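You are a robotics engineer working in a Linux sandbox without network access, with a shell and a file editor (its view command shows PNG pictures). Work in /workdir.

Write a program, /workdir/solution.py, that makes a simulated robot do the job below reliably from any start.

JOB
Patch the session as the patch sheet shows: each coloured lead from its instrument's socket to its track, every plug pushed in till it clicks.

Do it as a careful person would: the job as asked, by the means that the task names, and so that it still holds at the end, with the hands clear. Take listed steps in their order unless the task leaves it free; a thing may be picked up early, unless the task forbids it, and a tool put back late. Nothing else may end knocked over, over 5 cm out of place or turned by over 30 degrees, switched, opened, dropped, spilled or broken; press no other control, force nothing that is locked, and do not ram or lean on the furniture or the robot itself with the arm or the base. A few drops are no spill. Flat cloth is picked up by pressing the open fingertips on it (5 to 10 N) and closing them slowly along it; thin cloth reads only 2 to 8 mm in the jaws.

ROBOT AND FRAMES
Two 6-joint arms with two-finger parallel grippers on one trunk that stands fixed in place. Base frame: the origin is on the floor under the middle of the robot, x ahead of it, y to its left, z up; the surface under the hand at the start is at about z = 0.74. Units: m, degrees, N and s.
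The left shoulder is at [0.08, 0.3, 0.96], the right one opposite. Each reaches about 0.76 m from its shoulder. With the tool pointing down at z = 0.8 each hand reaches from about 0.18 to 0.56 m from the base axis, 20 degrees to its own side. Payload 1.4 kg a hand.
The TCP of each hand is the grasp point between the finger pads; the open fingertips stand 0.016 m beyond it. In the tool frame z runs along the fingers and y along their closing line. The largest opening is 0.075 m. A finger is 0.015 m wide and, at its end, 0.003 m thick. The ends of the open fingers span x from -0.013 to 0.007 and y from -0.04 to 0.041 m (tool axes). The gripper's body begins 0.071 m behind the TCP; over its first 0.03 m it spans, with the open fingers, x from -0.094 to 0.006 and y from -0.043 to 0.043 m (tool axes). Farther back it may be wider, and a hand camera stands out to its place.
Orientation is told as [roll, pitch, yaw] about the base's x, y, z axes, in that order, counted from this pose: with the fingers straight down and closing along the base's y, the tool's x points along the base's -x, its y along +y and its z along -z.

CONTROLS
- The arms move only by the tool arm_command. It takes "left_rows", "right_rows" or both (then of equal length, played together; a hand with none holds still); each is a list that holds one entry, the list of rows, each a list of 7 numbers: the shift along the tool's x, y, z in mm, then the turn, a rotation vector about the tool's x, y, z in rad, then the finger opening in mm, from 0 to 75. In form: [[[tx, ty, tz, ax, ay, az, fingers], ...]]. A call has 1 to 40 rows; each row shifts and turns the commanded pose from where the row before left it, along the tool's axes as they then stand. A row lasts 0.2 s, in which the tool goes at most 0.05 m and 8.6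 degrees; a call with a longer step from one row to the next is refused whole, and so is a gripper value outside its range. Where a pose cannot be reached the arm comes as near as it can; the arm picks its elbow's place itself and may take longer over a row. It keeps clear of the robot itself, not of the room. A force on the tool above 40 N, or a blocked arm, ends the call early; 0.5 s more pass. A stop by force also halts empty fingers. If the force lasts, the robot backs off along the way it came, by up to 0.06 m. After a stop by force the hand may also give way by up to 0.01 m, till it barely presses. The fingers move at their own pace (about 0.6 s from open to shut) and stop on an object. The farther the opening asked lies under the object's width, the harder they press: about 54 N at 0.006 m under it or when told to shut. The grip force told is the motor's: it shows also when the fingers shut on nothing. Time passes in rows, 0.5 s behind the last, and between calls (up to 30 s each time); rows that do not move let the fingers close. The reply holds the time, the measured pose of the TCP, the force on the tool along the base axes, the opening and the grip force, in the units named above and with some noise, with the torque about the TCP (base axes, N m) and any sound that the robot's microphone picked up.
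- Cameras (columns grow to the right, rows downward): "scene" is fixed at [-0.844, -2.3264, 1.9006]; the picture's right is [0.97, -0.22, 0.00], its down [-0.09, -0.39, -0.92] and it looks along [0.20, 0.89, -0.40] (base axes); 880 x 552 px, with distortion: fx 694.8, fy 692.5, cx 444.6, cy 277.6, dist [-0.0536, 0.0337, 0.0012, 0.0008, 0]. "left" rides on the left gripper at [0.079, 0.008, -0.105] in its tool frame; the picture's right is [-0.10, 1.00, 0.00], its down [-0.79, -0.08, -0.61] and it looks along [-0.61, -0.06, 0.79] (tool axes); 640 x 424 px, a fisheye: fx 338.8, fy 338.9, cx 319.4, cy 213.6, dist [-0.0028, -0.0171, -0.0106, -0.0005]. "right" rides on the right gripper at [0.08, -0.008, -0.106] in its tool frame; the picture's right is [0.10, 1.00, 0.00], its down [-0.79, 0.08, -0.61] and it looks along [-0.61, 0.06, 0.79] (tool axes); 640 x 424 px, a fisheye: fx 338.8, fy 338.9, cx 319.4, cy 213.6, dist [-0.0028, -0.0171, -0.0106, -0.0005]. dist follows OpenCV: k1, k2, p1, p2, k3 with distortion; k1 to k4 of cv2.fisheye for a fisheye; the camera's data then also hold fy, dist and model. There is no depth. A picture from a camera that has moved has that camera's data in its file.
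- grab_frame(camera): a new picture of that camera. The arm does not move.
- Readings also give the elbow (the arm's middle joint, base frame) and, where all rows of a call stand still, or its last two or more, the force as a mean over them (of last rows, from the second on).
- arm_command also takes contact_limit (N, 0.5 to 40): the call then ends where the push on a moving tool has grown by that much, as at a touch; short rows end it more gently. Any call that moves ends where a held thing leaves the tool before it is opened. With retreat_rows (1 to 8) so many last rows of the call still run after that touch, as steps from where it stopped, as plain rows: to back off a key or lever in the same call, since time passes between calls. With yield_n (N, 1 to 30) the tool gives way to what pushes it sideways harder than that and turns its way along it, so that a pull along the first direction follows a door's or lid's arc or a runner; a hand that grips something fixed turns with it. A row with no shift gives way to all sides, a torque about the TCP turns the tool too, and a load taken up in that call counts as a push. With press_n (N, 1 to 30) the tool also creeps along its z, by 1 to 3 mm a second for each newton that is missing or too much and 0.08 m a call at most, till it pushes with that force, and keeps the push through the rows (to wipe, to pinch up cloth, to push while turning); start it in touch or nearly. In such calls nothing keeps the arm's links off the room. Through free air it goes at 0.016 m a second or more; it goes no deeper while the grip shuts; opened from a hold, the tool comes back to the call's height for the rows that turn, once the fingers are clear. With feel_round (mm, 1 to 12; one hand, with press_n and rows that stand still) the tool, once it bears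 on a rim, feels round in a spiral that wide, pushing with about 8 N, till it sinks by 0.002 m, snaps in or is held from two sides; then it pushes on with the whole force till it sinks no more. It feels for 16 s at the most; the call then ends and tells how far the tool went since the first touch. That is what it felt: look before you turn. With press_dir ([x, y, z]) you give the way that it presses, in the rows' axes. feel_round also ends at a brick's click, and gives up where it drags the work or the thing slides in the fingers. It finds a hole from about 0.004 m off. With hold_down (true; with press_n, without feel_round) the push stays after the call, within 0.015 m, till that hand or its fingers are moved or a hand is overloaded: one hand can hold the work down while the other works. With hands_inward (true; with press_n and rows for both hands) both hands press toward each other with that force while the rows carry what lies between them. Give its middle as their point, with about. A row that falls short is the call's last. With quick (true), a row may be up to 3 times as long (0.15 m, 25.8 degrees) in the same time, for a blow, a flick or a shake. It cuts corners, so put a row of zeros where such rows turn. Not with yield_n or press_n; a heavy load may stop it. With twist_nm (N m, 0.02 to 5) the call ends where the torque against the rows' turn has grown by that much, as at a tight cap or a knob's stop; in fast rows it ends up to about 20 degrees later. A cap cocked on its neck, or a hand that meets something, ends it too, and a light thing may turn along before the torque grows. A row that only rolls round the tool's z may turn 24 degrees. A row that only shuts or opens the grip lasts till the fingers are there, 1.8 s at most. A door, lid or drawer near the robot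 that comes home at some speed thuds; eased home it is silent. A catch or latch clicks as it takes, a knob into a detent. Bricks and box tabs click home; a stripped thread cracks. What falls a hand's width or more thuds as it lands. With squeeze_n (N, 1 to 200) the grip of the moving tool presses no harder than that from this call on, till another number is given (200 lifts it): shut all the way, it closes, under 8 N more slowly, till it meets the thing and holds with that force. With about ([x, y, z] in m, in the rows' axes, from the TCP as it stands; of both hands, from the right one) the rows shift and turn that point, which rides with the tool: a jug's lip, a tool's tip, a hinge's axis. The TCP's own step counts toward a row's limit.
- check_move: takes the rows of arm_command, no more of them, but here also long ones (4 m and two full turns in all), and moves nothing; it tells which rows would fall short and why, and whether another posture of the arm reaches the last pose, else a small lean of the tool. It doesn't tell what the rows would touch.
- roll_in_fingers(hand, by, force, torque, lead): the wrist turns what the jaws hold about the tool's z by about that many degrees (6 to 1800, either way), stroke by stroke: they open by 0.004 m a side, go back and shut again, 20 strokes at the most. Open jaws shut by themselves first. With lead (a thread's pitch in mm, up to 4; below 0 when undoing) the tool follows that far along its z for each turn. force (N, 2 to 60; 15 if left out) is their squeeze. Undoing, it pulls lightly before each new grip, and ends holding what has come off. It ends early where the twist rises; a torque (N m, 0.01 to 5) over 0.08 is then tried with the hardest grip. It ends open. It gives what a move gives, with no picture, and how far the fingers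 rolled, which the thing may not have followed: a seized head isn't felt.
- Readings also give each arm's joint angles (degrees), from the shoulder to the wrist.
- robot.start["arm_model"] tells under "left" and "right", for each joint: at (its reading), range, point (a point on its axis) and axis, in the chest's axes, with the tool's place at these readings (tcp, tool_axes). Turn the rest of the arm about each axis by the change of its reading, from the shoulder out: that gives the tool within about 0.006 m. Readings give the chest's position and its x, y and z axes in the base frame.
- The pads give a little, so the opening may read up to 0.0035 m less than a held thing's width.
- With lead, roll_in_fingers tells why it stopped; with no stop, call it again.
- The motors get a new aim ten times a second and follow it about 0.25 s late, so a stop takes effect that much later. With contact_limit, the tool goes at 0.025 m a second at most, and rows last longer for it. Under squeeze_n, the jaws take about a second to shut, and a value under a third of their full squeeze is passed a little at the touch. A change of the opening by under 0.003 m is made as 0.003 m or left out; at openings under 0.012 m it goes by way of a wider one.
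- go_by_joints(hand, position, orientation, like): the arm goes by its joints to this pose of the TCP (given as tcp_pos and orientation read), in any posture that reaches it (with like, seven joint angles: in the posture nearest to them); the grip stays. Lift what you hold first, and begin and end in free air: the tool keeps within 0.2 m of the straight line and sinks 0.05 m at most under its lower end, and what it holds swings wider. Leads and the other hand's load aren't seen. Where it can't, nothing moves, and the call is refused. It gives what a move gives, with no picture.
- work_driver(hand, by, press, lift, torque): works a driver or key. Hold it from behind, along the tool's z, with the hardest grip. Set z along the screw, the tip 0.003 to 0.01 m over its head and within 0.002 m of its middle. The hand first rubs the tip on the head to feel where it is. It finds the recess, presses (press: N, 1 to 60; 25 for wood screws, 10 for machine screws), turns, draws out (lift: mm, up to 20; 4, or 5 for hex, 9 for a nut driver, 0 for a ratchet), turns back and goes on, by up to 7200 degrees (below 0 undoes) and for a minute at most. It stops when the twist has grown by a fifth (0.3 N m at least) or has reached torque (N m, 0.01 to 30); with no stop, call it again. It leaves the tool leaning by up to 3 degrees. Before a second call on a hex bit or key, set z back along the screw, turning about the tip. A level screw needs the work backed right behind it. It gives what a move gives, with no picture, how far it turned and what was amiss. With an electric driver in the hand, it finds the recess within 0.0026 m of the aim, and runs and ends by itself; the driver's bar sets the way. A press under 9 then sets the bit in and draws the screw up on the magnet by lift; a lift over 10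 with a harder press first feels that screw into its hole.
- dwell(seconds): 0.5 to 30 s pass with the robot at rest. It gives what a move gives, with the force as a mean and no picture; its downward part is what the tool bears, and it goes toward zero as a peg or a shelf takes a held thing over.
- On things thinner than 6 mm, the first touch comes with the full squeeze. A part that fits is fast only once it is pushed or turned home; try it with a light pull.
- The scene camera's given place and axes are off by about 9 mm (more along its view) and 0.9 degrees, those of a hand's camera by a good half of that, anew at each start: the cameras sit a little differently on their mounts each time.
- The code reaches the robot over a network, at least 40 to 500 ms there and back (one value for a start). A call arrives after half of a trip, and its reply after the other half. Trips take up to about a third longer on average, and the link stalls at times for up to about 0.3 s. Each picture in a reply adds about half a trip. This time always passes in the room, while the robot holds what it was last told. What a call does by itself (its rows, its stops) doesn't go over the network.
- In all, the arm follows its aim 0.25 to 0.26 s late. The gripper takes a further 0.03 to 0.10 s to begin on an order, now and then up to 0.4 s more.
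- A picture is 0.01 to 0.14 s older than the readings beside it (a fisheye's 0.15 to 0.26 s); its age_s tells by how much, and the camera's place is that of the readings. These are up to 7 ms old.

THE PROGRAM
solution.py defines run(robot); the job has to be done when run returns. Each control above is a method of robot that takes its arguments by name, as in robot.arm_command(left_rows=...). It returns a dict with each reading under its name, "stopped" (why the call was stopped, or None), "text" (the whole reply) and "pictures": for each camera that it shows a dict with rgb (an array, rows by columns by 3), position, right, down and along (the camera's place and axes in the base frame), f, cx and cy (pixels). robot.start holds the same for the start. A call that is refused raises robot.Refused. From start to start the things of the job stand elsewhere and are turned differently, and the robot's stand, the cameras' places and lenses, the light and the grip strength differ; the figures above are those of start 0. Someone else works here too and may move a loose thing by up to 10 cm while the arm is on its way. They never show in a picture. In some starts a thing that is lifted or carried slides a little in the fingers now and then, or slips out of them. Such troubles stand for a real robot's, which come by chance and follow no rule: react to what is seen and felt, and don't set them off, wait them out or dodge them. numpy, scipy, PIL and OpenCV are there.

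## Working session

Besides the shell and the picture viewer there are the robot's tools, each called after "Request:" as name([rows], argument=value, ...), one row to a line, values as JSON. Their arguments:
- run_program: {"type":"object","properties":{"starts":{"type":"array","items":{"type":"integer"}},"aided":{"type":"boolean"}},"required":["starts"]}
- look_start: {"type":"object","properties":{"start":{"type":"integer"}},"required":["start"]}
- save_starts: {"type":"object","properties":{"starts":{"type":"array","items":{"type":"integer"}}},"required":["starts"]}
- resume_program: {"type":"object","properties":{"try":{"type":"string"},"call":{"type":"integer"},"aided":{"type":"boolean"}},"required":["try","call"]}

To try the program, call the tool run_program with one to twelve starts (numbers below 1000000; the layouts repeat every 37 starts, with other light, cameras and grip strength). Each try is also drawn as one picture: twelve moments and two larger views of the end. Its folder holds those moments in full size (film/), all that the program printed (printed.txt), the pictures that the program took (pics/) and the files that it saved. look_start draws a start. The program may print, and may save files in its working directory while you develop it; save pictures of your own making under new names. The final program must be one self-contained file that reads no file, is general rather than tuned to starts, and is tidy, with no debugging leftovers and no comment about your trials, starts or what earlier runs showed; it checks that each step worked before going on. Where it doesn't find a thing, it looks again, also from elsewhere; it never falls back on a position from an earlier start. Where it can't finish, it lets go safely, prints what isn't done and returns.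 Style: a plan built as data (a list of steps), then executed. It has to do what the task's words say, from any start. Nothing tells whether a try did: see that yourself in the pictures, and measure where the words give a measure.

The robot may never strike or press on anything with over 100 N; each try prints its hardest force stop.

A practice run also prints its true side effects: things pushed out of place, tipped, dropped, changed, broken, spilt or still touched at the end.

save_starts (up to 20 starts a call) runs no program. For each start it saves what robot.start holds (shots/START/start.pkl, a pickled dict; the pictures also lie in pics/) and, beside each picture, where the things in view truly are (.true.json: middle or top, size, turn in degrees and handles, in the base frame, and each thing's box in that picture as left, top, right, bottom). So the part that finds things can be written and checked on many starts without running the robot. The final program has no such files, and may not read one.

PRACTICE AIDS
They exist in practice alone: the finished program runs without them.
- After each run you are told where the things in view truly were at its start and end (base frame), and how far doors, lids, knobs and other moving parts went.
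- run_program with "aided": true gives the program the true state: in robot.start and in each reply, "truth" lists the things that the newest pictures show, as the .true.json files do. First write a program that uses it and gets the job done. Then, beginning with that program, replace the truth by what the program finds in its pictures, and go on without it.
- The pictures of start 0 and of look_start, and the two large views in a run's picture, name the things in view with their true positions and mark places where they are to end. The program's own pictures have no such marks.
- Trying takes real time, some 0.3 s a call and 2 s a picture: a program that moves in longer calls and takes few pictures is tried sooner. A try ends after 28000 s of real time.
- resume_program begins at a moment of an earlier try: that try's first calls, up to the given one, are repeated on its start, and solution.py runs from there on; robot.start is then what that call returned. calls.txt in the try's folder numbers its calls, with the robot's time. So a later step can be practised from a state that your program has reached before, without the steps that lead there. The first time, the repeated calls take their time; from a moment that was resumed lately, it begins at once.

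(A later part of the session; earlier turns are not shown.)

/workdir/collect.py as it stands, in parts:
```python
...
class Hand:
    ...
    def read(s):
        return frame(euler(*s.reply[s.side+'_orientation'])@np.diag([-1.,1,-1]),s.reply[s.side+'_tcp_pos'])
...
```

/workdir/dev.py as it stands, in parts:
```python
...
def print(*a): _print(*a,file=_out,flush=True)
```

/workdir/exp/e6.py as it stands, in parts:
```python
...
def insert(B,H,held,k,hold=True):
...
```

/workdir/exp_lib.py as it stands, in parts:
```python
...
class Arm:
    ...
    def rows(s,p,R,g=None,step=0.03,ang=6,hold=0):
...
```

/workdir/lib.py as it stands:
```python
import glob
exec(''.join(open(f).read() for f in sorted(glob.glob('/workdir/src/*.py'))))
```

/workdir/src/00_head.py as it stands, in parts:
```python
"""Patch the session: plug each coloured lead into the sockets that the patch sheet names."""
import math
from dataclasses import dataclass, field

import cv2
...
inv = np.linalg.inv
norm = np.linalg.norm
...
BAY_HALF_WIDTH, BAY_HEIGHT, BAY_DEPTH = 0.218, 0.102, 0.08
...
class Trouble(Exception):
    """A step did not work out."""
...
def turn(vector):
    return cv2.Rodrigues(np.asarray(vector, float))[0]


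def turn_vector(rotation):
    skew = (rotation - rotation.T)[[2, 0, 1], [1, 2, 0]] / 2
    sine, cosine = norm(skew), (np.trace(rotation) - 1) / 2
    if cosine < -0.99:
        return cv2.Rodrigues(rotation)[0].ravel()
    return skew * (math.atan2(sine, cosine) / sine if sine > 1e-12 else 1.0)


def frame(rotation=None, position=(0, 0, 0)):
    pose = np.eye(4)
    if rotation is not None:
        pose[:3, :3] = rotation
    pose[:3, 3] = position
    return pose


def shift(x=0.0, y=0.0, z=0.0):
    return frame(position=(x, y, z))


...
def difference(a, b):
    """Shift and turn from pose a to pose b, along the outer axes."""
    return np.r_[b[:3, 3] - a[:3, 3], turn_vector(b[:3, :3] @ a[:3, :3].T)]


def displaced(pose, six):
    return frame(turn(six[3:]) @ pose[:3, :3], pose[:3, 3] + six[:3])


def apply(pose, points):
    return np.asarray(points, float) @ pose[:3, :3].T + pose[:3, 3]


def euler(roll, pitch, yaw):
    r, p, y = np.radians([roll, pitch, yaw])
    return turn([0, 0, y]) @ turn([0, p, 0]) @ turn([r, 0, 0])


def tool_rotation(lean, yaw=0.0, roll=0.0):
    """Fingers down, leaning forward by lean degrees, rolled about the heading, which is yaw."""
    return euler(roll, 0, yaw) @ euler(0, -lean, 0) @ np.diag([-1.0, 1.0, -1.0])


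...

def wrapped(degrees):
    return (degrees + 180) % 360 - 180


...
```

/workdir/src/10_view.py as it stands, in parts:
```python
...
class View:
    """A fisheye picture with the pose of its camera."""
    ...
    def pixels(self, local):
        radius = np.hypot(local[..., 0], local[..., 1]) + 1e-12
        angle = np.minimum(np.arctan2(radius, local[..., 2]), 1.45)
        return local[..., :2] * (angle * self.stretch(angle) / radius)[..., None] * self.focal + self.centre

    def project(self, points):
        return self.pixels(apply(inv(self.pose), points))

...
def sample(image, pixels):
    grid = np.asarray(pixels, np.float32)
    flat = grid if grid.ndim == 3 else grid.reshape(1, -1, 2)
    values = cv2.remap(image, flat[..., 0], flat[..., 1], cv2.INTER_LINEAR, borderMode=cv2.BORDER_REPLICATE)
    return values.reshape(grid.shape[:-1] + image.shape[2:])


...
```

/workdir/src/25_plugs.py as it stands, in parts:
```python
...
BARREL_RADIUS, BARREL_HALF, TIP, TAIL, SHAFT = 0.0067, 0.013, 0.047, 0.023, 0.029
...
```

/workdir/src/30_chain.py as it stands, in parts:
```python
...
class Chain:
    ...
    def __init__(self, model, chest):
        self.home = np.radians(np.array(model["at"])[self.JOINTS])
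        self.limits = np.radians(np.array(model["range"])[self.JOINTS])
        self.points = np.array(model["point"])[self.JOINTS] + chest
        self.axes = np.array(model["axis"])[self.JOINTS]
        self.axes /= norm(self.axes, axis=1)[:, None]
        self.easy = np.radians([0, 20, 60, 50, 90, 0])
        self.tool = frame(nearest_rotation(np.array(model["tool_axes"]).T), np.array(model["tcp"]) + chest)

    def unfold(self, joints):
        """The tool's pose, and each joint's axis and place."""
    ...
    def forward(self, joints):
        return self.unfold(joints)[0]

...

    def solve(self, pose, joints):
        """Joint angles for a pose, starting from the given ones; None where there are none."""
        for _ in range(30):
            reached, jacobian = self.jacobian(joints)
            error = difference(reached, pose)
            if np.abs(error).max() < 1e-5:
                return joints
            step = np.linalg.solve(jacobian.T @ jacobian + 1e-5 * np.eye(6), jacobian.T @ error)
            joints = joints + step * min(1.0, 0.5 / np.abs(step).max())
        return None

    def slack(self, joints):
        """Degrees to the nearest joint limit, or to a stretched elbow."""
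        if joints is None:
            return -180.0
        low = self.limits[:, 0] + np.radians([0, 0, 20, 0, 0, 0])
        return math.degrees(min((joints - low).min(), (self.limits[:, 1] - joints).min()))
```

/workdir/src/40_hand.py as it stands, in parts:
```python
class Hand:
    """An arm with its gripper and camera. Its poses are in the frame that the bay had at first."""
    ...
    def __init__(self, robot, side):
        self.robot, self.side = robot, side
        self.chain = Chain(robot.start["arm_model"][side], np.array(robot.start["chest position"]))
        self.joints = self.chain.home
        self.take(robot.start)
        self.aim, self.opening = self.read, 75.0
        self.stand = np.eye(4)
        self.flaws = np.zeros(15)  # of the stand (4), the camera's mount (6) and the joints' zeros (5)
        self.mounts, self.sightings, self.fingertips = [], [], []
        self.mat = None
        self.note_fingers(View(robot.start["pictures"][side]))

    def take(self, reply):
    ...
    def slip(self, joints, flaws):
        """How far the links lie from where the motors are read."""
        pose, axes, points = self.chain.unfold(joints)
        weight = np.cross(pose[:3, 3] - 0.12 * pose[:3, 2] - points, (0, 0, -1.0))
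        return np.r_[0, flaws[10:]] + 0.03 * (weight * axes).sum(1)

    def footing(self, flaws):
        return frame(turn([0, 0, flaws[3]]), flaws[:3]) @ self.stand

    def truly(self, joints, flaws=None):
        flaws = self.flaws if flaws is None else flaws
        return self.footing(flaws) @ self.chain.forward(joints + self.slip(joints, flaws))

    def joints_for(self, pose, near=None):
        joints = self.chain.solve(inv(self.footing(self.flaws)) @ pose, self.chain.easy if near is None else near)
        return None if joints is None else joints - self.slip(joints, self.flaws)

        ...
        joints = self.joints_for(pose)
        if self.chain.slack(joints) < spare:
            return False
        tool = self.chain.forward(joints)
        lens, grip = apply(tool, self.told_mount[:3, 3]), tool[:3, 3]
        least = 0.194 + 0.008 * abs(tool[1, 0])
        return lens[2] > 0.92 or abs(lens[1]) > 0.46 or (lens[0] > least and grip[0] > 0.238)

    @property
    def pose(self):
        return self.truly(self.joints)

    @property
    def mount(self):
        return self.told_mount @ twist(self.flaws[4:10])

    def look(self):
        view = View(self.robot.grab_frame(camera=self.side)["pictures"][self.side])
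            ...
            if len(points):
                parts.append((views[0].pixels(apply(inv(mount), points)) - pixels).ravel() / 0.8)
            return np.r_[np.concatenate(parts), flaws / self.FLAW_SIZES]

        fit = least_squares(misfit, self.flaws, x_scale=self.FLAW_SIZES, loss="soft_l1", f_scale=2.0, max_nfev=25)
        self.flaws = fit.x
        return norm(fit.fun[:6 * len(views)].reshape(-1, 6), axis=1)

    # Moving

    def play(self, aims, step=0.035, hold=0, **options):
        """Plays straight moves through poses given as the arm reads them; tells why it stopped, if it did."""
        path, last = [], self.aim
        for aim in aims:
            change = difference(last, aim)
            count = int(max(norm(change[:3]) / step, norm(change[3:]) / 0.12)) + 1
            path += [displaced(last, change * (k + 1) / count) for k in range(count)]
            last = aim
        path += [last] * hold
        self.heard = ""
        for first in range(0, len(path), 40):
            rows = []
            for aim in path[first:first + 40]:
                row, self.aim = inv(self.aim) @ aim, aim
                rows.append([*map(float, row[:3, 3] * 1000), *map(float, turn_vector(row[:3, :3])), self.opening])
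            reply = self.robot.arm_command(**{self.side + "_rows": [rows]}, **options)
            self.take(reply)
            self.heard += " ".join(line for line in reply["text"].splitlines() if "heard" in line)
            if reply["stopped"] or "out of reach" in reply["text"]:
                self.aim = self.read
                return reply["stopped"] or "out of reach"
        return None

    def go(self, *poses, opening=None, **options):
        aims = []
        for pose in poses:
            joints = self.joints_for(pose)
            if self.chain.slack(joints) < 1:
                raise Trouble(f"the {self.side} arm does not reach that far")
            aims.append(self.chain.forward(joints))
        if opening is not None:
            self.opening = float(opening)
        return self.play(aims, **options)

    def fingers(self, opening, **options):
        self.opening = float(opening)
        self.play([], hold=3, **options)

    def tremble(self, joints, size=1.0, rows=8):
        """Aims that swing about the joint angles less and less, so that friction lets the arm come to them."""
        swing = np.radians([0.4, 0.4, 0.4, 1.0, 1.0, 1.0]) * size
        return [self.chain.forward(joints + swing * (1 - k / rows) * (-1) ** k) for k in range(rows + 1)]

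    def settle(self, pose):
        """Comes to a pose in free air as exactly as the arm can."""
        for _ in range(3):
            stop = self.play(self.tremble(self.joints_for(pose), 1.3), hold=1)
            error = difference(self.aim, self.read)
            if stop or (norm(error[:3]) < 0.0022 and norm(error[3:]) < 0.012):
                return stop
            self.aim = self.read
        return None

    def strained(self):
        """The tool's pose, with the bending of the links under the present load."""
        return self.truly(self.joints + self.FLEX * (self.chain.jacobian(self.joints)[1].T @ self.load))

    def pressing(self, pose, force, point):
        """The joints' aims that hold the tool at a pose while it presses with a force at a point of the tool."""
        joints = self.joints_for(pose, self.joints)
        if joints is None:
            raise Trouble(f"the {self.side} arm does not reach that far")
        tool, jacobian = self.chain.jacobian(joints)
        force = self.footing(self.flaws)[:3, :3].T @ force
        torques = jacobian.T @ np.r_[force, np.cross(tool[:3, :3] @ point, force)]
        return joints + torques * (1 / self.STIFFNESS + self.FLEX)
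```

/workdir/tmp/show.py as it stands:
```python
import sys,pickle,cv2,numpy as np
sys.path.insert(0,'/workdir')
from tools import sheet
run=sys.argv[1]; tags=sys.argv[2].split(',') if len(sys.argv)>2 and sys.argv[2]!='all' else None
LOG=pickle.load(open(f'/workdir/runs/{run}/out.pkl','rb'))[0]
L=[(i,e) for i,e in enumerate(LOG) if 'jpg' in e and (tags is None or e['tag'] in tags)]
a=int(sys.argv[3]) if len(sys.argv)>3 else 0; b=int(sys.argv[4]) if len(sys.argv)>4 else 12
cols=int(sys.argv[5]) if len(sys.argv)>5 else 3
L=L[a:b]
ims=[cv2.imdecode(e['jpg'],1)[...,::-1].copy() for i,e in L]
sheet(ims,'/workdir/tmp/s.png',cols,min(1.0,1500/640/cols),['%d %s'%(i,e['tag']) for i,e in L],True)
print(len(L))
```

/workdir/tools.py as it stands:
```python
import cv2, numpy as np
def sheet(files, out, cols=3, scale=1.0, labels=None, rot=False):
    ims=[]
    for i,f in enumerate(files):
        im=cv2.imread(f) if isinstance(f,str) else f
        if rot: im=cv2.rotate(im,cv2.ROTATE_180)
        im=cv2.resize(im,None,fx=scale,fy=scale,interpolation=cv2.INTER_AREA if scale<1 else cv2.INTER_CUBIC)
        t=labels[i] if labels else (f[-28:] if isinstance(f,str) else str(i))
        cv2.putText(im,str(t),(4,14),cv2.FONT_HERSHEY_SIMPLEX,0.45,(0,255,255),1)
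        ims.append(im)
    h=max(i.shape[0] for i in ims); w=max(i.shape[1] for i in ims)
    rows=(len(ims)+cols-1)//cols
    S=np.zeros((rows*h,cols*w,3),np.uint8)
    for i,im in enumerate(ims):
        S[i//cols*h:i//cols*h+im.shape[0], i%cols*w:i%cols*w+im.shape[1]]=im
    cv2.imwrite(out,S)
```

```bash
cd /workdir; cat runs/017_start3/log.txt; python3 tmp/show.py 017_start3 all 5 21 4
```

```text
right [2.  2.4 2.3 3.6 1.7 2.7 3.1 1.7 3.8 2.5] [ 0.1  0.4 -0.1 -1.5 -0.1 -0.1 -0.5 -0.9  0.7 -0.5 -0.5 -0.4  0.7  1.2 -1.2] 4
 hover 0.88 [0.07 0.3  0.  ] -1.8
 down [ 2.13 -0.33  0.98] [-0.07 -0.47  0.3 ] width 0.0132 held [-0.79  0.   10.66]
(-0.05, -0.263, 0.08) 0.0132 [[462.0, -472.0, 825.0, -90.0, 90], [500.0, -522.0, 755.0, -92.0, 90]]
(-0.06, -0.263, 0.15, -10) 0.0132 [[451.0, -472.0, 898.0, -88.0, 100], [500.0, -525.0, 756.0, -112.0, 82]]
(-0.06, -0.263, 0.22, -25) 0.0132 [[450.0, -474.0, 971.0, -86.0, 114], [432.0, -505.0, 765.0, -177.0, 64]]
(-0.06, -0.263, 0.29, -40) 0.0132 [[448.0, -474.0, 1046.0, -84.0, 129], [441.0, -505.0, 775.0, 162.0, 41]]
(-0.06, -0.263, 0.38, -45) 0.0132 [[446.0, -476.0, 1138.0, -83.0, 135], [357.0, -468.0, 822.0, 107.0, 5]]
(-0.06, -0.1, 0.38, -45) 0.0132 [[447.0, -311.0, 1138.0, -83.0, 135], [399.0, -327.0, 819.0, 112.0, 6]]
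(-0.06, 0.05, 0.38, -45) 0.0132 [[445.0, -161.0, 1137.0, -83.0, 135], [396.0, -185.0, 818.0, 112.0, 7]]
(-0.06, 0.05, 0.3, -45) 0.0132 [[447.0, -158.0, 1059.0, -83.0, 135], [392.0, -165.0, 779.0, 111.0, 29]]
(-0.09, 0.05, 0.25, -35) 0.0132 [[419.0, -159.0, 1009.0, -84.0, 125], [379.0, -169.0, 770.0, 132.0, 54]]
(-0.14, 0.05, 0.18, -25) 0.0132 [[370.0, -160.0, 933.0, -86.0, 115], [372.0, -171.0, 756.0, 160.0, 82]]
(-0.16, 0.05, 0.12, -10) 0.0132 [[352.0, -160.0, 871.0, -88.0, 100], [371.0, -169.0, 755.0, -78.0, 90]]
(-0.12, 0.03, 0.06, 0) 0.0132 [[389.0, -180.0, 807.0, -90.0, 90], [371.0, -168.0, 755.0, -68.0, 90]]
(-0.07, 0.0125, 0.033, 0) 0.0132 [[440.0, -197.0, 779.0, -90.0, 90], [403.0, -162.0, 755.0, -39.0, 90]]
15
```

View /workdir/tmp/s.png

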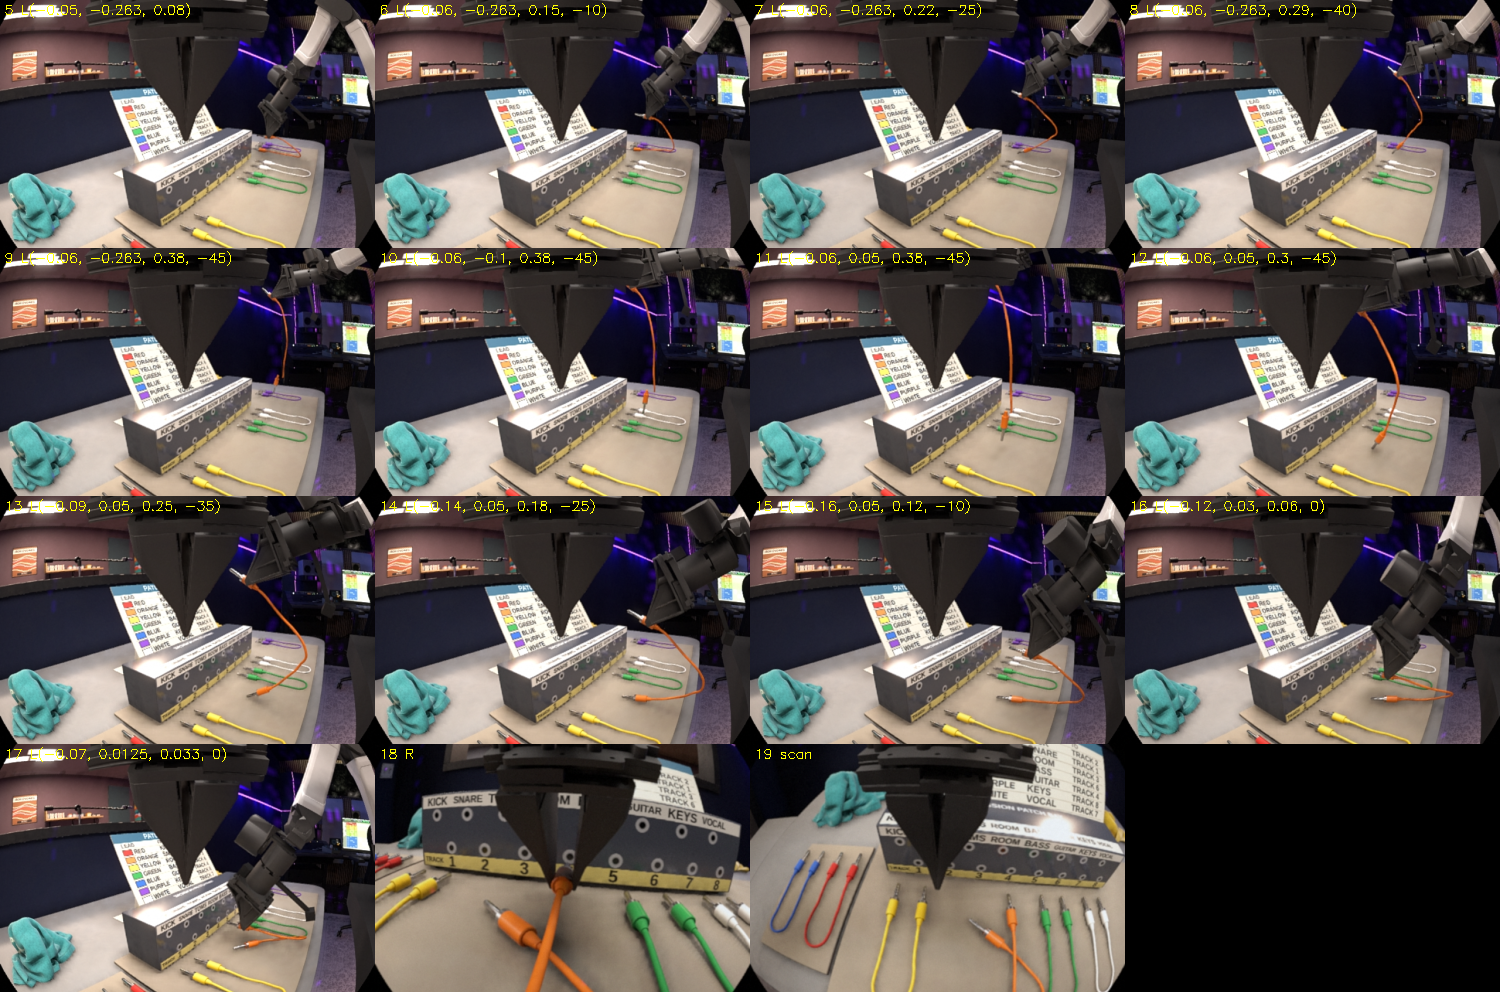

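```bash
cd /workdir; cat > tmp/c3.py <<'E'
import sys; sys.path.insert(0,'/workdir')
from lib import *
from tools import sheet
import pickle
def load(run):
    LOG,mat,mount=pickle.load(open(f'/workdir/runs/{run}/out.pkl','rb'))[:3]
    out=[]
    for e in LOG:
        if 'jpg' in e:
            v=View.__new__(View); v.__dict__.update(e['view']); v.rgb=cv2.imdecode(e['jpg'],1); v.grey=cv2.cvtColor(v.rgb,cv2.COLOR_RGB2GRAY).astype(np.float32); e['v']=v; out.append(e)
    return out,mat,mount
if __name__=='__main__':
  ims=[];lab=[]
  for run in ('015_start2','017_start3','014_start3'):
    L,mat,mount=load(run)
    for e in L:
        if e['tag'] in('shut','lifted','front') and 'held' in e and len(ims)<21:
            v=e['v']; P=inv(mount)@e['held']
            c=v.pixels(apply(P,[0,0,0])); 
            im=cv2.getRectSubPix(v.rgb,(70,110),tuple(map(float,c))); im=(255*(im/255.)**0.6).astype(np.uint8)
            im=cv2.resize(im,None,fx=3,fy=3,interpolation=cv2.INTER_CUBIC)[...,::-1].copy()
            a=np.linspace(0,6.283,24)
            for t,r in ((-0.013,0.0067),(0.013,0.0067),(0.047,0.002),(-0.023,0.003)):
                p=(v.pixels(apply(P,np.c_[a*0+t,r*np.cos(a),r*np.sin(a)]))-c+(34.5,54.5)+0.5)*3
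                for q in p: cv2.circle(im,(int(q[0]),int(q[1])),0,(0,255,255),-1)
            ims.append(im);lab.append(e['tag'])
  sheet(ims,'tmp/s.png',7,1,lab,True)
E
python3 tmp/c3.py
```

```text
(no output)
```

View /workdir/tmp/s.png

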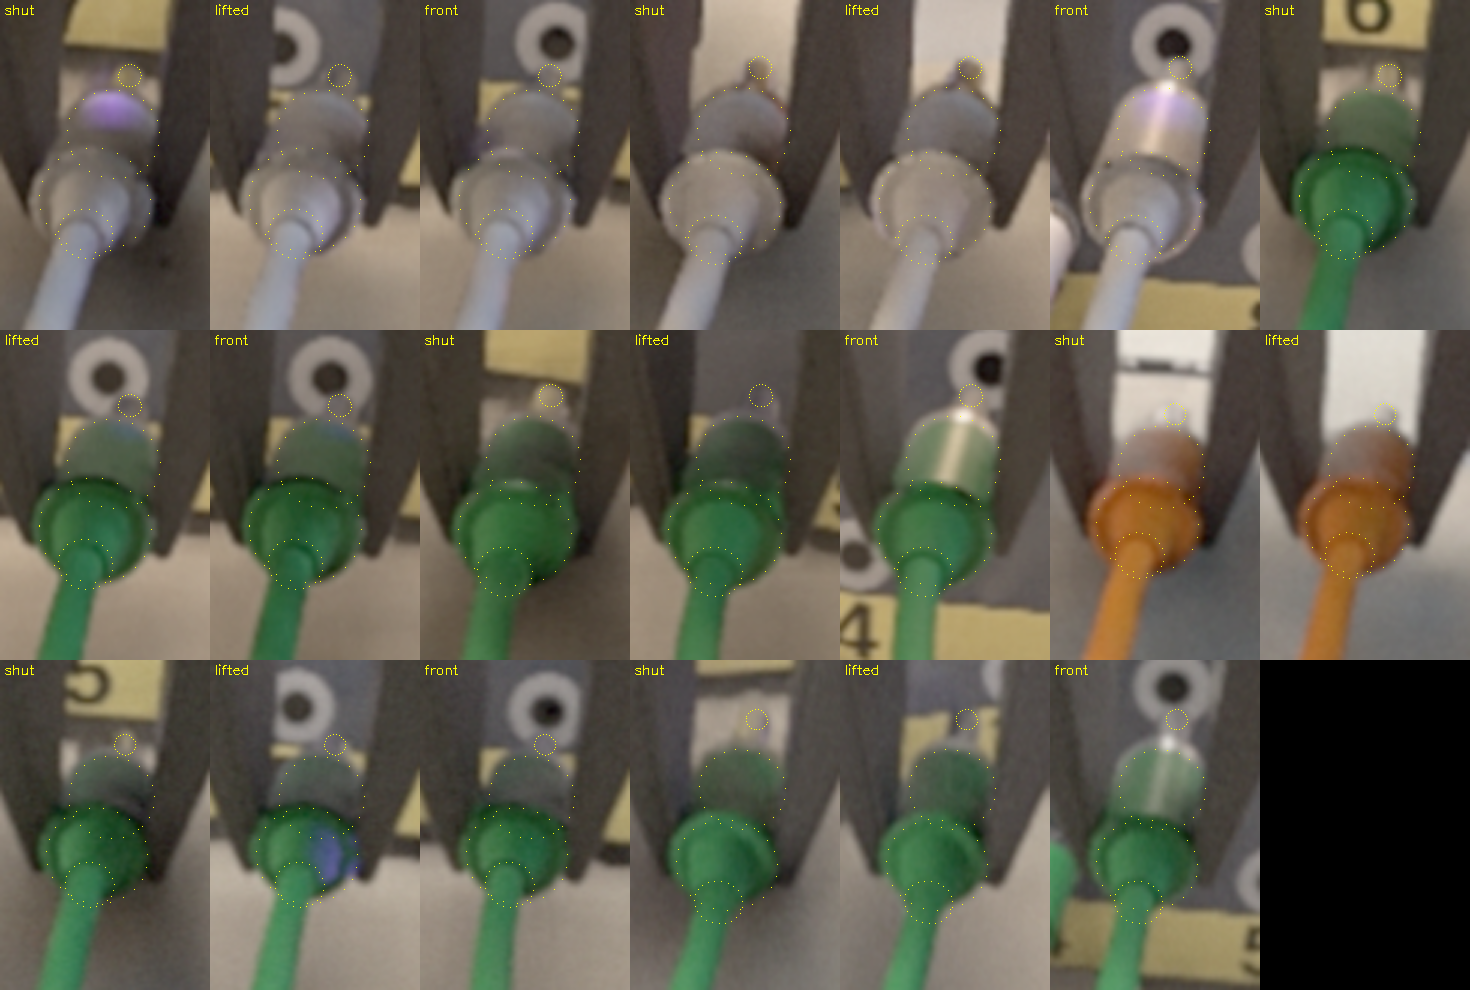

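```bash
cd /workdir; python3 - <<'E'
import json,glob,collections
names=collections.Counter(); rows={}
for s in range(37):
    T={}
    for f in glob.glob(f'shots/{s}/pics/*.true.json'):
        for t in json.load(open(f))['things']:
            if 'jack' not in t['name']: T[t['name']]=t
    for n in T: names[n]+=1
    rows[s]=T
print(names)
for s in (0,1,2,3,5,10,12):
    for n,t in rows[s].items():
        print(s,n,{k:v for k,v in t.items() if k not in('name','box')})
    if s>=2: break
E
```

```text
Counter()
```

```bash
cd /workdir; cat > tmp/c4.py <<'E'
import sys; sys.path.insert(0,'/workdir'); sys.path.insert(0,'/workdir/tmp')
from c3 import *
L,mat,mount=load('015_start2')
ims=[]
for e in L:
    if e['tag']=='hover':
        v=e['v']; y,z=np.meshgrid(np.arange(-0.06,0.06,0.0002),np.arange(-0.09,0.03,0.0002))
        im=sample(v.rgb,v.pixels(apply(inv(mount),np.stack([0*y+0.006,y,z],-1)))); im=(255*(im/255.)**0.5).astype(np.uint8)[...,::-1].copy()
        for k in range(0,600,50): cv2.line(im,(k,0),(k,599),(0,255,0),1); cv2.line(im,(0,k),(599,k),(0,255,0),1)
        ims.append(im); break
e=[e for e in L if e['tag']=='brace'][0]; v=e['v']
f=[e for e in L if e['tag']=='front'][0]['v']
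x,z=np.meshgrid(np.arange(-0.13,0.13,0.0004),np.arange(-0.21,0.03,0.0004))
im=sample(v.rgb,v.project(apply(f.tool,np.stack([x,0*x+0.01,z],-1))))[...,::-1].copy()
for k in range(0,650,50): cv2.line(im,(k+25,0),(k+25,599),(0,255,0),1); cv2.line(im,(0,k+25),(649,k+25),(0,255,0),1)
ims.append(im)
sheet(ims,'tmp/s.png',2,1,['y -60..60, z -90..30 (10mm)','x -130..130, z -210..30 (20mm)'])
E
python3 tmp/c4.py
```

```text
(no output)
```

View /workdir/tmp/s.png

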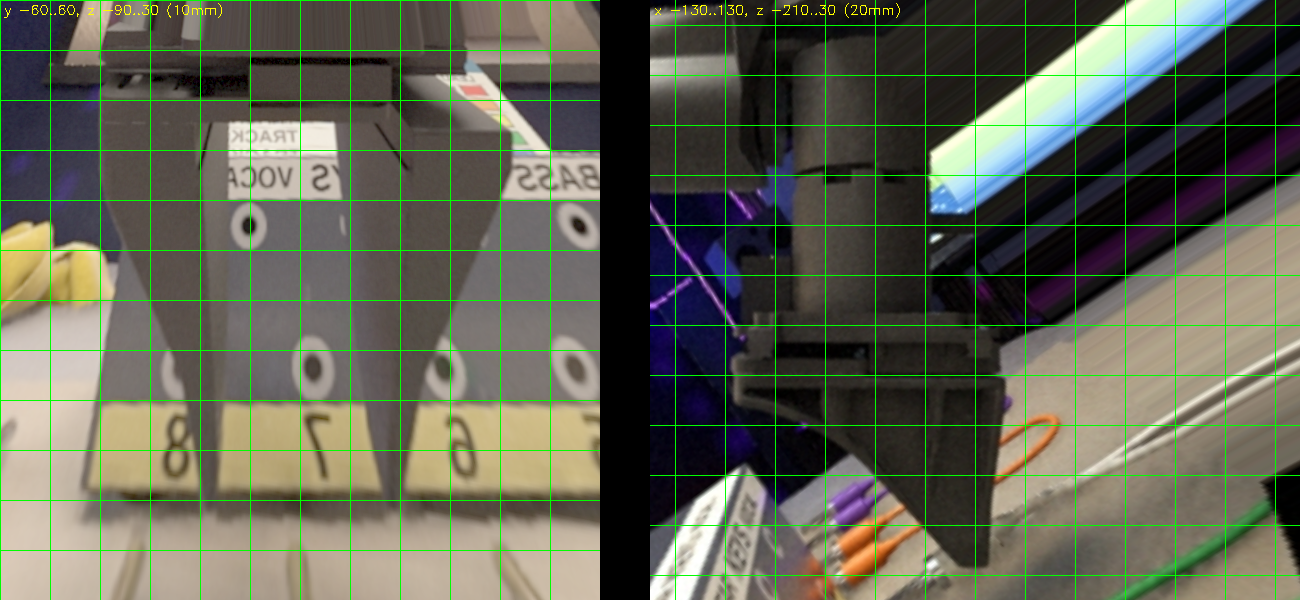

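```bash
cd /workdir; ls runs/015_start2/pics | head -8; head -5 runs/015_start2/calls.txt; cat > tmp/c5.py <<'E'
import sys; sys.path.insert(0,'/workdir'); sys.path.insert(0,'/workdir/tmp')
from c3 import *
L,mat,mount=load('017_start3')
ims=[]
for e in L:
    if e['tag'].startswith(('L(-0.12','L(-0.07','L(-0.16')):
        im=e['v'].rgb[::-1,::-1,::-1]; im=(255*(im/255.)**0.7).astype(np.uint8)
        ims.append(cv2.resize(im[60:360,380:640],None,fx=1.9,fy=1.9,interpolation=cv2.INTER_CUBIC))
sheet(ims,'tmp/s.png',3,1)
E
python3 tmp/c5.py
```

```text
000_left.json
000_left.png
000_right.json
000_right.png
000_scene.json
000_scene.png
003_right.json
003_right.png
1 2.0 s arm_command
2 4.7 s arm_command
3 4.9 s grab_frame
4 7.3 s arm_command
5 7.5 s grab_frame
```

View /workdir/tmp/s.png

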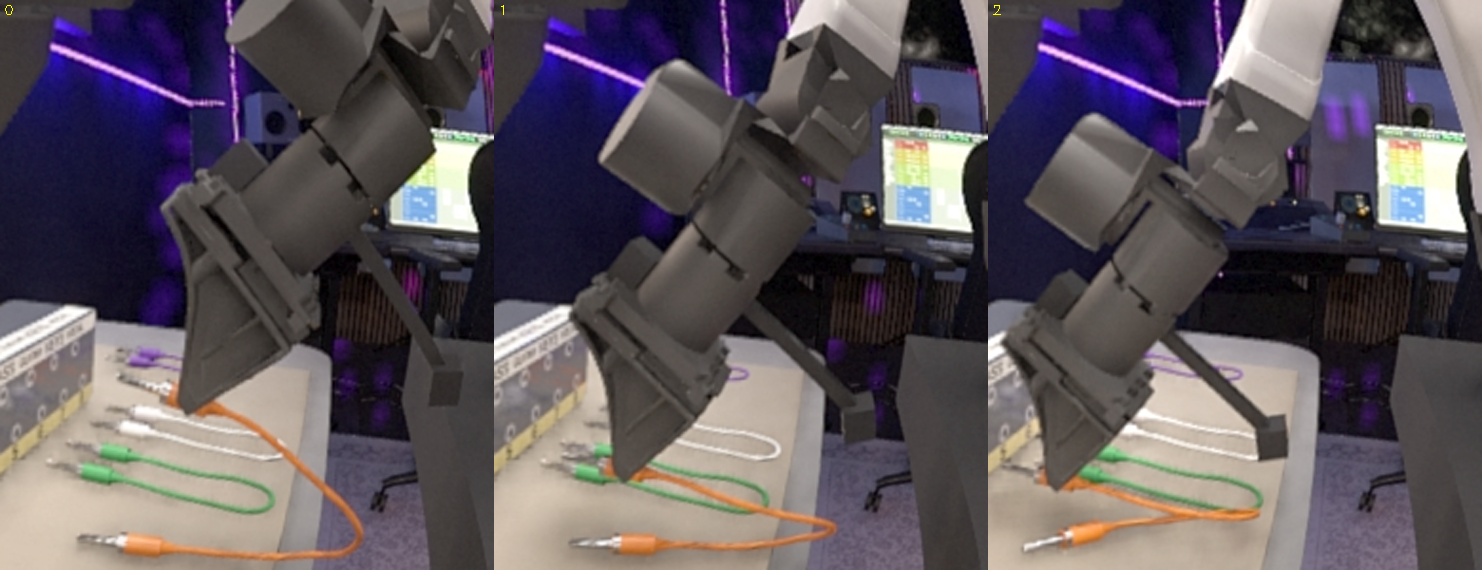

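```bash
cd /workdir; mkdir -p old && cp -r src old/src_v1
cat > src/35_shape.py <<'E'


# ---------------------------------------------------------------- room for the hand

# Balls (x, y, z, radius) in the tool's frame that take in the hand, its camera and the wrist.
HAND_BALLS = np.array([(-0.003, 0, 0.005, 0.014), (-0.012, 0, -0.018, 0.024), (-0.024, 0, -0.045, 0.036),
                       *[(x, y, -0.075, 0.03) for x in (-0.015, -0.045, -0.075) for y in (-0.018, 0.018)],
                       (-0.044, 0, -0.12, 0.035), (-0.044, 0, -0.165, 0.035), (-0.10, 0, -0.166, 0.04),
                       (-0.044, 0, -0.235, 0.045), (0.035, 0, -0.12, 0.02), (0.085, 0, -0.11, 0.02)])
FINGERTIP = np.array([0.003, 0, 0.0145])


@functools.lru_cache(maxsize=None)
def hand_points(opening):
    """Points on the fingers, open by so many millimetres, and on the camera, in the tool's frame."""
    points = list(itertools.product((70, 98), (-22, 22), (-122, -96)))
    for z in range(16, -80, -5):
        front = np.interp(-z, (-16, 36, 45, 52), (-13, -53, -72, -95))
        thickness = np.interp(-z, (-16, 0, 10, 30, 45, 55), (3, 4, 6.5, 13, 20, 24))
        for x in np.linspace(front, 7, int((7 - front) / 5) + 2):
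            points += [(x, side * (opening / 2 + out), z) for side in (1, -1) for out in (0, thickness)]
    return np.array(points) / 1000


def gap_to_bay(points, bay):
    half = np.array([BAY_DEPTH / 2, BAY_HALF_WIDTH, BAY_HEIGHT / 2])
    beyond = np.abs(apply(inv(bay), points) - half * (1, 0, 1)) - half
    return norm(np.maximum(beyond, 0), axis=1) + np.minimum(beyond.max(1), 0)


def gap_to_plug(points, plug):
    x, y, z = apply(inv(plug), points).T
    parts = ((-0.018, 0.018, BARREL_RADIUS), (-TAIL, TIP, 0.0032))
    return np.min([np.hypot(np.maximum(np.hypot(y, z) - radius, 0), x - np.clip(x, rear, front))
                   for rear, front, radius in parts], 0)


def gap_between(balls, others):
    return (norm(balls[:, None, :3] - others[:, :3], axis=2) - balls[:, 3:] - others[:, 3]).min()


def grip_on(lean, backward=False):
    """The pose of a lying plug in the frame of a tool that has it by the barrel, fingertips on the mat."""
    cosine, sine = math.cos(math.radians(lean)), math.sin(math.radians(lean))
    height = max(0.0132 * cosine + 0.0055 * sine, 0.016 * cosine + 0.002 * sine) - BARREL_RADIUS
    return inv(frame(tool_rotation(lean, 180 * backward), (0.003 if backward else -0.009, 0, height)))


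def room_at(y, spans):
    """How far a place along the bay is from the nearest of some (low, high) stretches."""
    return min((max(low - y, y - high) for low, high in spans), default=1.0)


def free_lane(y, spans, sides=(1, -1)):
    """The place beside y where a second plug is best laid, or None where there is no room."""
    lanes = [y + side * away for side in sides for away in (0.045, 0.055, 0.065, 0.075)]
    lanes = [lane for lane in lanes if abs(lane) < BAY_HALF_WIDTH and room_at(lane, spans) > 0.025]
    return max(lanes, key=lambda lane: min(room_at(lane, spans), 0.045) - 0.3 * abs(lane - y), default=None)
E
python3 - <<'E'
s=open('/workdir/src/00_head.py').read()
s=s.replace("import math\nfrom dataclasses import dataclass, field\n","import functools\nimport itertools\nimport math\nfrom dataclasses import dataclass\n")
s=s.replace('''def wrapped(degrees):''','''def flat(x, y, z=0.0, yaw=0.0, pitch=0.0):
    return frame(euler(0, pitch, yaw), (x, y, z))


def wrapped(degrees):''')
s=s.replace("def flat(","def placed(")
open('/workdir/src/00_head.py','w').write(s)

s=open('/workdir/src/40_hand.py').read()
a=s.index("    # Moving")
s=s[:a]+'''    # Moving

    def play(self, route, step=0.035, hold=0, **options):
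        """Leads the joints' aims through a list of angles; tells why the arm stopped, if it did."""
        path, last = [], self.aim
        for joints in route:
            change = difference(self.chain.forward(last), self.chain.forward(joints))
            count = int(max(norm(change[:3]) / step, norm(change[3:]) / 0.11, np.abs(joints - last).max() / 0.11)) + 1
            path += list(np.linspace(last, joints, count + 1)[1:])
            last = joints
        path += [last] * hold
        for first in range(0, len(path), 40):
            poses = [self.chain.forward(joints) for joints in [self.aim, *path[first:first + 40]]]
            moves = [inv(a) @ b for a, b in zip(poses, poses[1:])]
            rows = [[*map(float, m[:3, 3] * 1000), *map(float, turn_vector(m[:3, :3])), self.opening] for m in moves]
            try:
                reply = self.robot.arm_command(**{self.side + "_rows": [rows]}, **options)
            except self.robot.Refused as refusal:
                return f"refused ({refusal})"
            self.take(reply)
            self.aim, self.resting = path[first:first + 40][-1], False
            self.clicks += any(line.startswith("heard") and "snap" in line for line in reply["text"].splitlines())
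            if reply["stopped"] or "out of reach" in reply["text"]:
                self.aim = self.joints
                return reply["stopped"] or "out of reach"
        return None

    def must(self, route, **options):
        stop = self.play(route, **options)
        if stop:
            raise Trouble(f"the {self.side} arm stopped: {stop}")

    def go(self, *poses, opening=None, step=0.035, hold=1):
        """Goes straight from pose to pose; the joints bridge any stretch that is out of reach."""
        if not self.reaches(poses[-1], 1.0):
            raise Trouble(f"the {self.side} arm does not reach that far")
        route, last = [], self.truly(self.aim)
        for pose in poses:
            change = difference(last, pose)
            count = int(max(norm(change[:3]) / step, norm(change[3:]) / 0.1) * 1.05) + 1
            route += [self.joints_for(displaced(last, change * (k + 1) / count)) for k in range(count)]
            last = pose
        if opening is not None:
            self.opening = float(opening)
        route = [joints for joints in route if self.allows(joints, 1.0)]
        self.must(route, step=step, hold=hold)
        if norm(self.miss()[:3]) > 0.02:
            print("    resync", self.side, self.miss() * 1000)  # dbg
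            self.aim = self.joints
            self.must(route[-1:], step=step, hold=hold)

    def travel(self, pose, opening=None, height=0.15):
        """Goes to a pose by a way that lies above the bay and the leads."""
        over = [shift(z=max(height - end[2, 3], 0)) @ end for end in (self.truly(self.aim), pose)]
        self.go(*over, pose, opening=opening)

    def rest(self):
        if not self.resting:
            place = (0.30, 0.46 if self.side == "left" else -0.46, 1.02)
            self.travel(self.footing(self.flaws) @ frame(tool_rotation(20), place))
            self.resting = True

    def fingers(self, opening):
        self.opening = float(opening)
        self.play([], hold=3)

    def miss(self):
        return difference(self.chain.forward(self.aim), self.read)

    @staticmethod
    def tremble(joints, size=1.0, rows=8):
        """Aims that swing about the joint angles less and less, so that friction lets the arm come to them."""
        swing = np.radians([0.4, 0.4, 0.4, 1.0, 1.0, 1.0]) * size
        return [joints + swing * (1 - k / rows) * (-1) ** k for k in range(rows + 1)]

    def settle(self, pose):
        """Comes to a pose in free air as exactly as the arm can."""
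        if not self.reaches(pose, 1.0):
            raise Trouble(f"the {self.side} arm does not reach that far")
        for _ in range(3):
            self.must(self.tremble(self.joints_for(pose), 1.3), step=0.02, hold=1)
            miss = self.miss()
            print("    settle", self.side, miss[:3] * 1000, np.degrees(miss[3:]))  # dbg
            if norm(miss[:3]) < 0.0022 and norm(miss[3:]) < 0.012:
                return
            self.aim = self.joints

    def strained(self):
        """The tool's pose, with the bending of the links under the present load."""
        return self.truly(self.joints + self.FLEX * (self.chain.jacobian(self.joints)[1].T @ self.load))

    def pressing(self, pose, force, point):
        """The joints' aims that hold the tool at a pose while it presses with a force at a point of the tool."""
        joints = self.joints_for(pose)
        if joints is None:
            raise Trouble(f"the {self.side} arm does not reach that far")
        tool, jacobian = self.chain.jacobian(joints + self.slip(joints, self.flaws))
        force = self.footing(self.flaws)[:3, :3].T @ force
        torques = jacobian.T @ np.r_[force, np.cross(tool[:3, :3] @ point, force)]
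        return joints + torques * (1 / self.STIFFNESS + self.FLEX)

    def hardest(self, pose, direction, point):
        """The most force that the tool can press with before the arm would count as blocked."""
        free = self.chain.forward(self.pressing(pose, 0 * direction, point))
        for force in range(28, 0, -1):
            aim = self.pressing(pose, force * direction, point)
            if self.chain.slack(aim) > 3 and norm(difference(free, self.chain.forward(aim))[:3]) < 0.108:
                return force
        return 0
'''
s=s.replace("        self.aim, self.opening = self.read, 75.0\n","        self.aim, self.opening, self.resting, self.clicks = self.joints, 75.0, False, 0\n")
a=s.index("    def joints_for("); b=s.index("    @property\n    def pose")
s=s[:a]+'''    def joints_for(self, pose):
        pose = inv(self.footing(self.flaws)) @ pose
        joints = self.chain.solve(pose, self.chain.guess(pose))
        return None if joints is None else joints - self.slip(joints, self.flaws)

    def allows(self, joints, spare=4.0):
        """Whether the joints can stand so, with the hand and its camera clear of the robot's own base."""
        if self.chain.slack(joints) < spare:
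            return False
        tool = self.chain.forward(joints)
        lens, grip = apply(tool, self.told_mount[:3, 3]), tool[:3, 3]
        least = 0.194 + 0.008 * abs(tool[1, 0]) + 0.0005 * (spare - 4)
        return lens[2] > 0.92 or abs(lens[1]) > 0.46 or (lens[0] > least and grip[0] > 0.238)

    def reaches(self, pose, spare=4.0):
        return self.allows(self.joints_for(pose), spare)

    def bearing(self, point):
        """The direction from the shoulder to a point, in degrees."""
        x, y, _ = point - apply(self.footing(self.flaws), self.chain.points[0])
        return math.degrees(math.atan2(y, x))

    def balls(self, joints):
        """Balls that take in the hand and the forearm at some joint angles."""
        points = apply(self.footing(self.flaws), self.chain.unfold(joints + self.slip(joints, self.flaws))[2])
        forearm = np.c_[np.linspace(points[2], points[3], 6), np.full(6, 0.04)]
        return np.vstack([np.c_[apply(self.truly(joints), HAND_BALLS[:, :3]), HAND_BALLS[:, 3]], forearm])

'''+s[b:]
open('/workdir/src/40_hand.py','w').write(s)

s=open('/workdir/src/30_chain.py').read()
s=s.replace("        self.easy = np.radians([0, 20, 60, 50, 90, 0])\n","")
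s=s.replace('''    def solve(self, pose, joints):''','''    def guess(self, pose):
        """Joint angles near those for a pose, with the elbow up."""
        x, y, _ = apply(pose, (-0.044, 0, -0.17)) - self.points[0]
        swing = math.atan2(y, x)
        axes = turn([0, 0, -swing]) @ pose[:3, :3]
        lean = math.atan2(axes[0, 2], -axes[2, 2])
        wrist = [1.4 - lean, math.acos(np.clip(axes[1, 2], -1, 1)) * self.handed, math.atan2(-axes[1, 0], axes[1, 1])]
        return np.array([-swing, 0.2, 1.55, *wrist])

    def solve(self, pose, joints):''')
open('/workdir/src/30_chain.py','w').write(s)
E
cat > tmp/c6.py <<'E'
import sys; sys.path.insert(0,'/workdir')
from lib import *
import pickle,time
np.set_printoptions(precision=1,suppress=True,linewidth=200)
class R: start=pickle.load(open('shots/3/start.pkl','rb'))
for side in ('left','right'):
    H=Hand(R,side); C=H.chain; C.handed=1
    for q in ([0,10,90,60,90,0],[30,10,90,60,90,0],[0,10,90,20,90,0],[0,10,90,60,120,0],[0,10,90,60,90,40],[20,30,60,-30,50,-70]):
        print(side,q,np.degrees(C.guess(C.forward(np.radians(q)))))
E
python3 tmp/c6.py
```

```text
left [0, 10, 90, 60, 90, 0] [ 0.  11.5 88.8 60.2 90.   0. ]
left [30, 10, 90, 60, 90, 0] [30.  11.5 88.8 60.2 90.   0. ]
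left [0, 10, 90, 20, 90, 0] [ 0.  11.5 88.8 20.2 90.   0. ]
left [0, 10, 90, 60, 120, 0] [ 0.3 11.5 88.8 60.4 59.9  0.3]
left [0, 10, 90, 60, 90, 40] [ 0.  11.5 88.8 60.2 90.  40. ]
left [20, 30, 60, -30, 50, -70] [ 19.7  11.5  88.8 -39.9 130.2 -69.8]
right [0, 10, 90, 60, 90, 0] [-0.  11.5 88.8 60.2 90.  -0. ]
right [30, 10, 90, 60, 90, 0] [-30.   11.5  88.8  60.2  90.   -0. ]
right [0, 10, 90, 20, 90, 0] [-0.  11.5 88.8 20.2 90.  -0. ]
right [0, 10, 90, 60, 120, 0] [ -0.3  11.5  88.8  60.4 120.1  -0.3]
right [0, 10, 90, 60, 90, 40] [ -0.   11.5  88.8  60.2  90.  -40. ]
right [20, 30, 60, -30, 50, -70] [-19.7  11.5  88.8 -39.9  49.7  69.8]
```

```bash
cd /workdir; python3 - <<'E'
s=open('/workdir/src/30_chain.py').read()
a=s.index("        wrist = [1.4"); b=s.index("    def solve(")
s=s[:a]+'''        aside, roll = math.asin(np.clip(axes[1, 2], -1, 1)), math.atan2(-axes[1, 0], axes[1, 1])
        senses = np.sign(self.axes[[0, 4, 5], [2, 0, 2]])
        return np.array([senses[0] * swing, 0.2, 1.55, 1.4 - lean, math.pi / 2 + senses[1] * aside, senses[2] * roll])

'''+s[b:]
open('/workdir/src/30_chain.py','w').write(s)
E
cat > tmp/c6.py <<'E'
import sys; sys.path.insert(0,'/workdir')
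from lib import *
import pickle,time
np.set_printoptions(precision=1,suppress=True,linewidth=200)
class R: start=pickle.load(open('shots/3/start.pkl','rb'))
rng=np.random.default_rng(0)
for side in ('left','right'):
    H=Hand(R,side); C=H.chain; bad=0;n=0; t=time.time()
    for i in range(1500):
        q=np.radians(rng.uniform([-70,-40,25,-80,20,-110],[70,80,150,84,160,110])); P=C.forward(q)
        if P[0,3]<0.24 or P[2,3]<0.75 or P[2,3]>1.25 or P[2,2]>0.2: continue
        n+=1; s=C.solve(P,C.guess(P))
        if s is None or np.abs(s-q).max()>0.01: bad+=1; last=np.degrees(q),None if s is None else np.degrees(s)
    print(side,n,bad,(time.time()-t)/n,last if bad else '')
E
python3 tmp/c6.py
```

```text
left 517 0 0.0010498653758655894 
right 566 0 0.001024403336191346 
```

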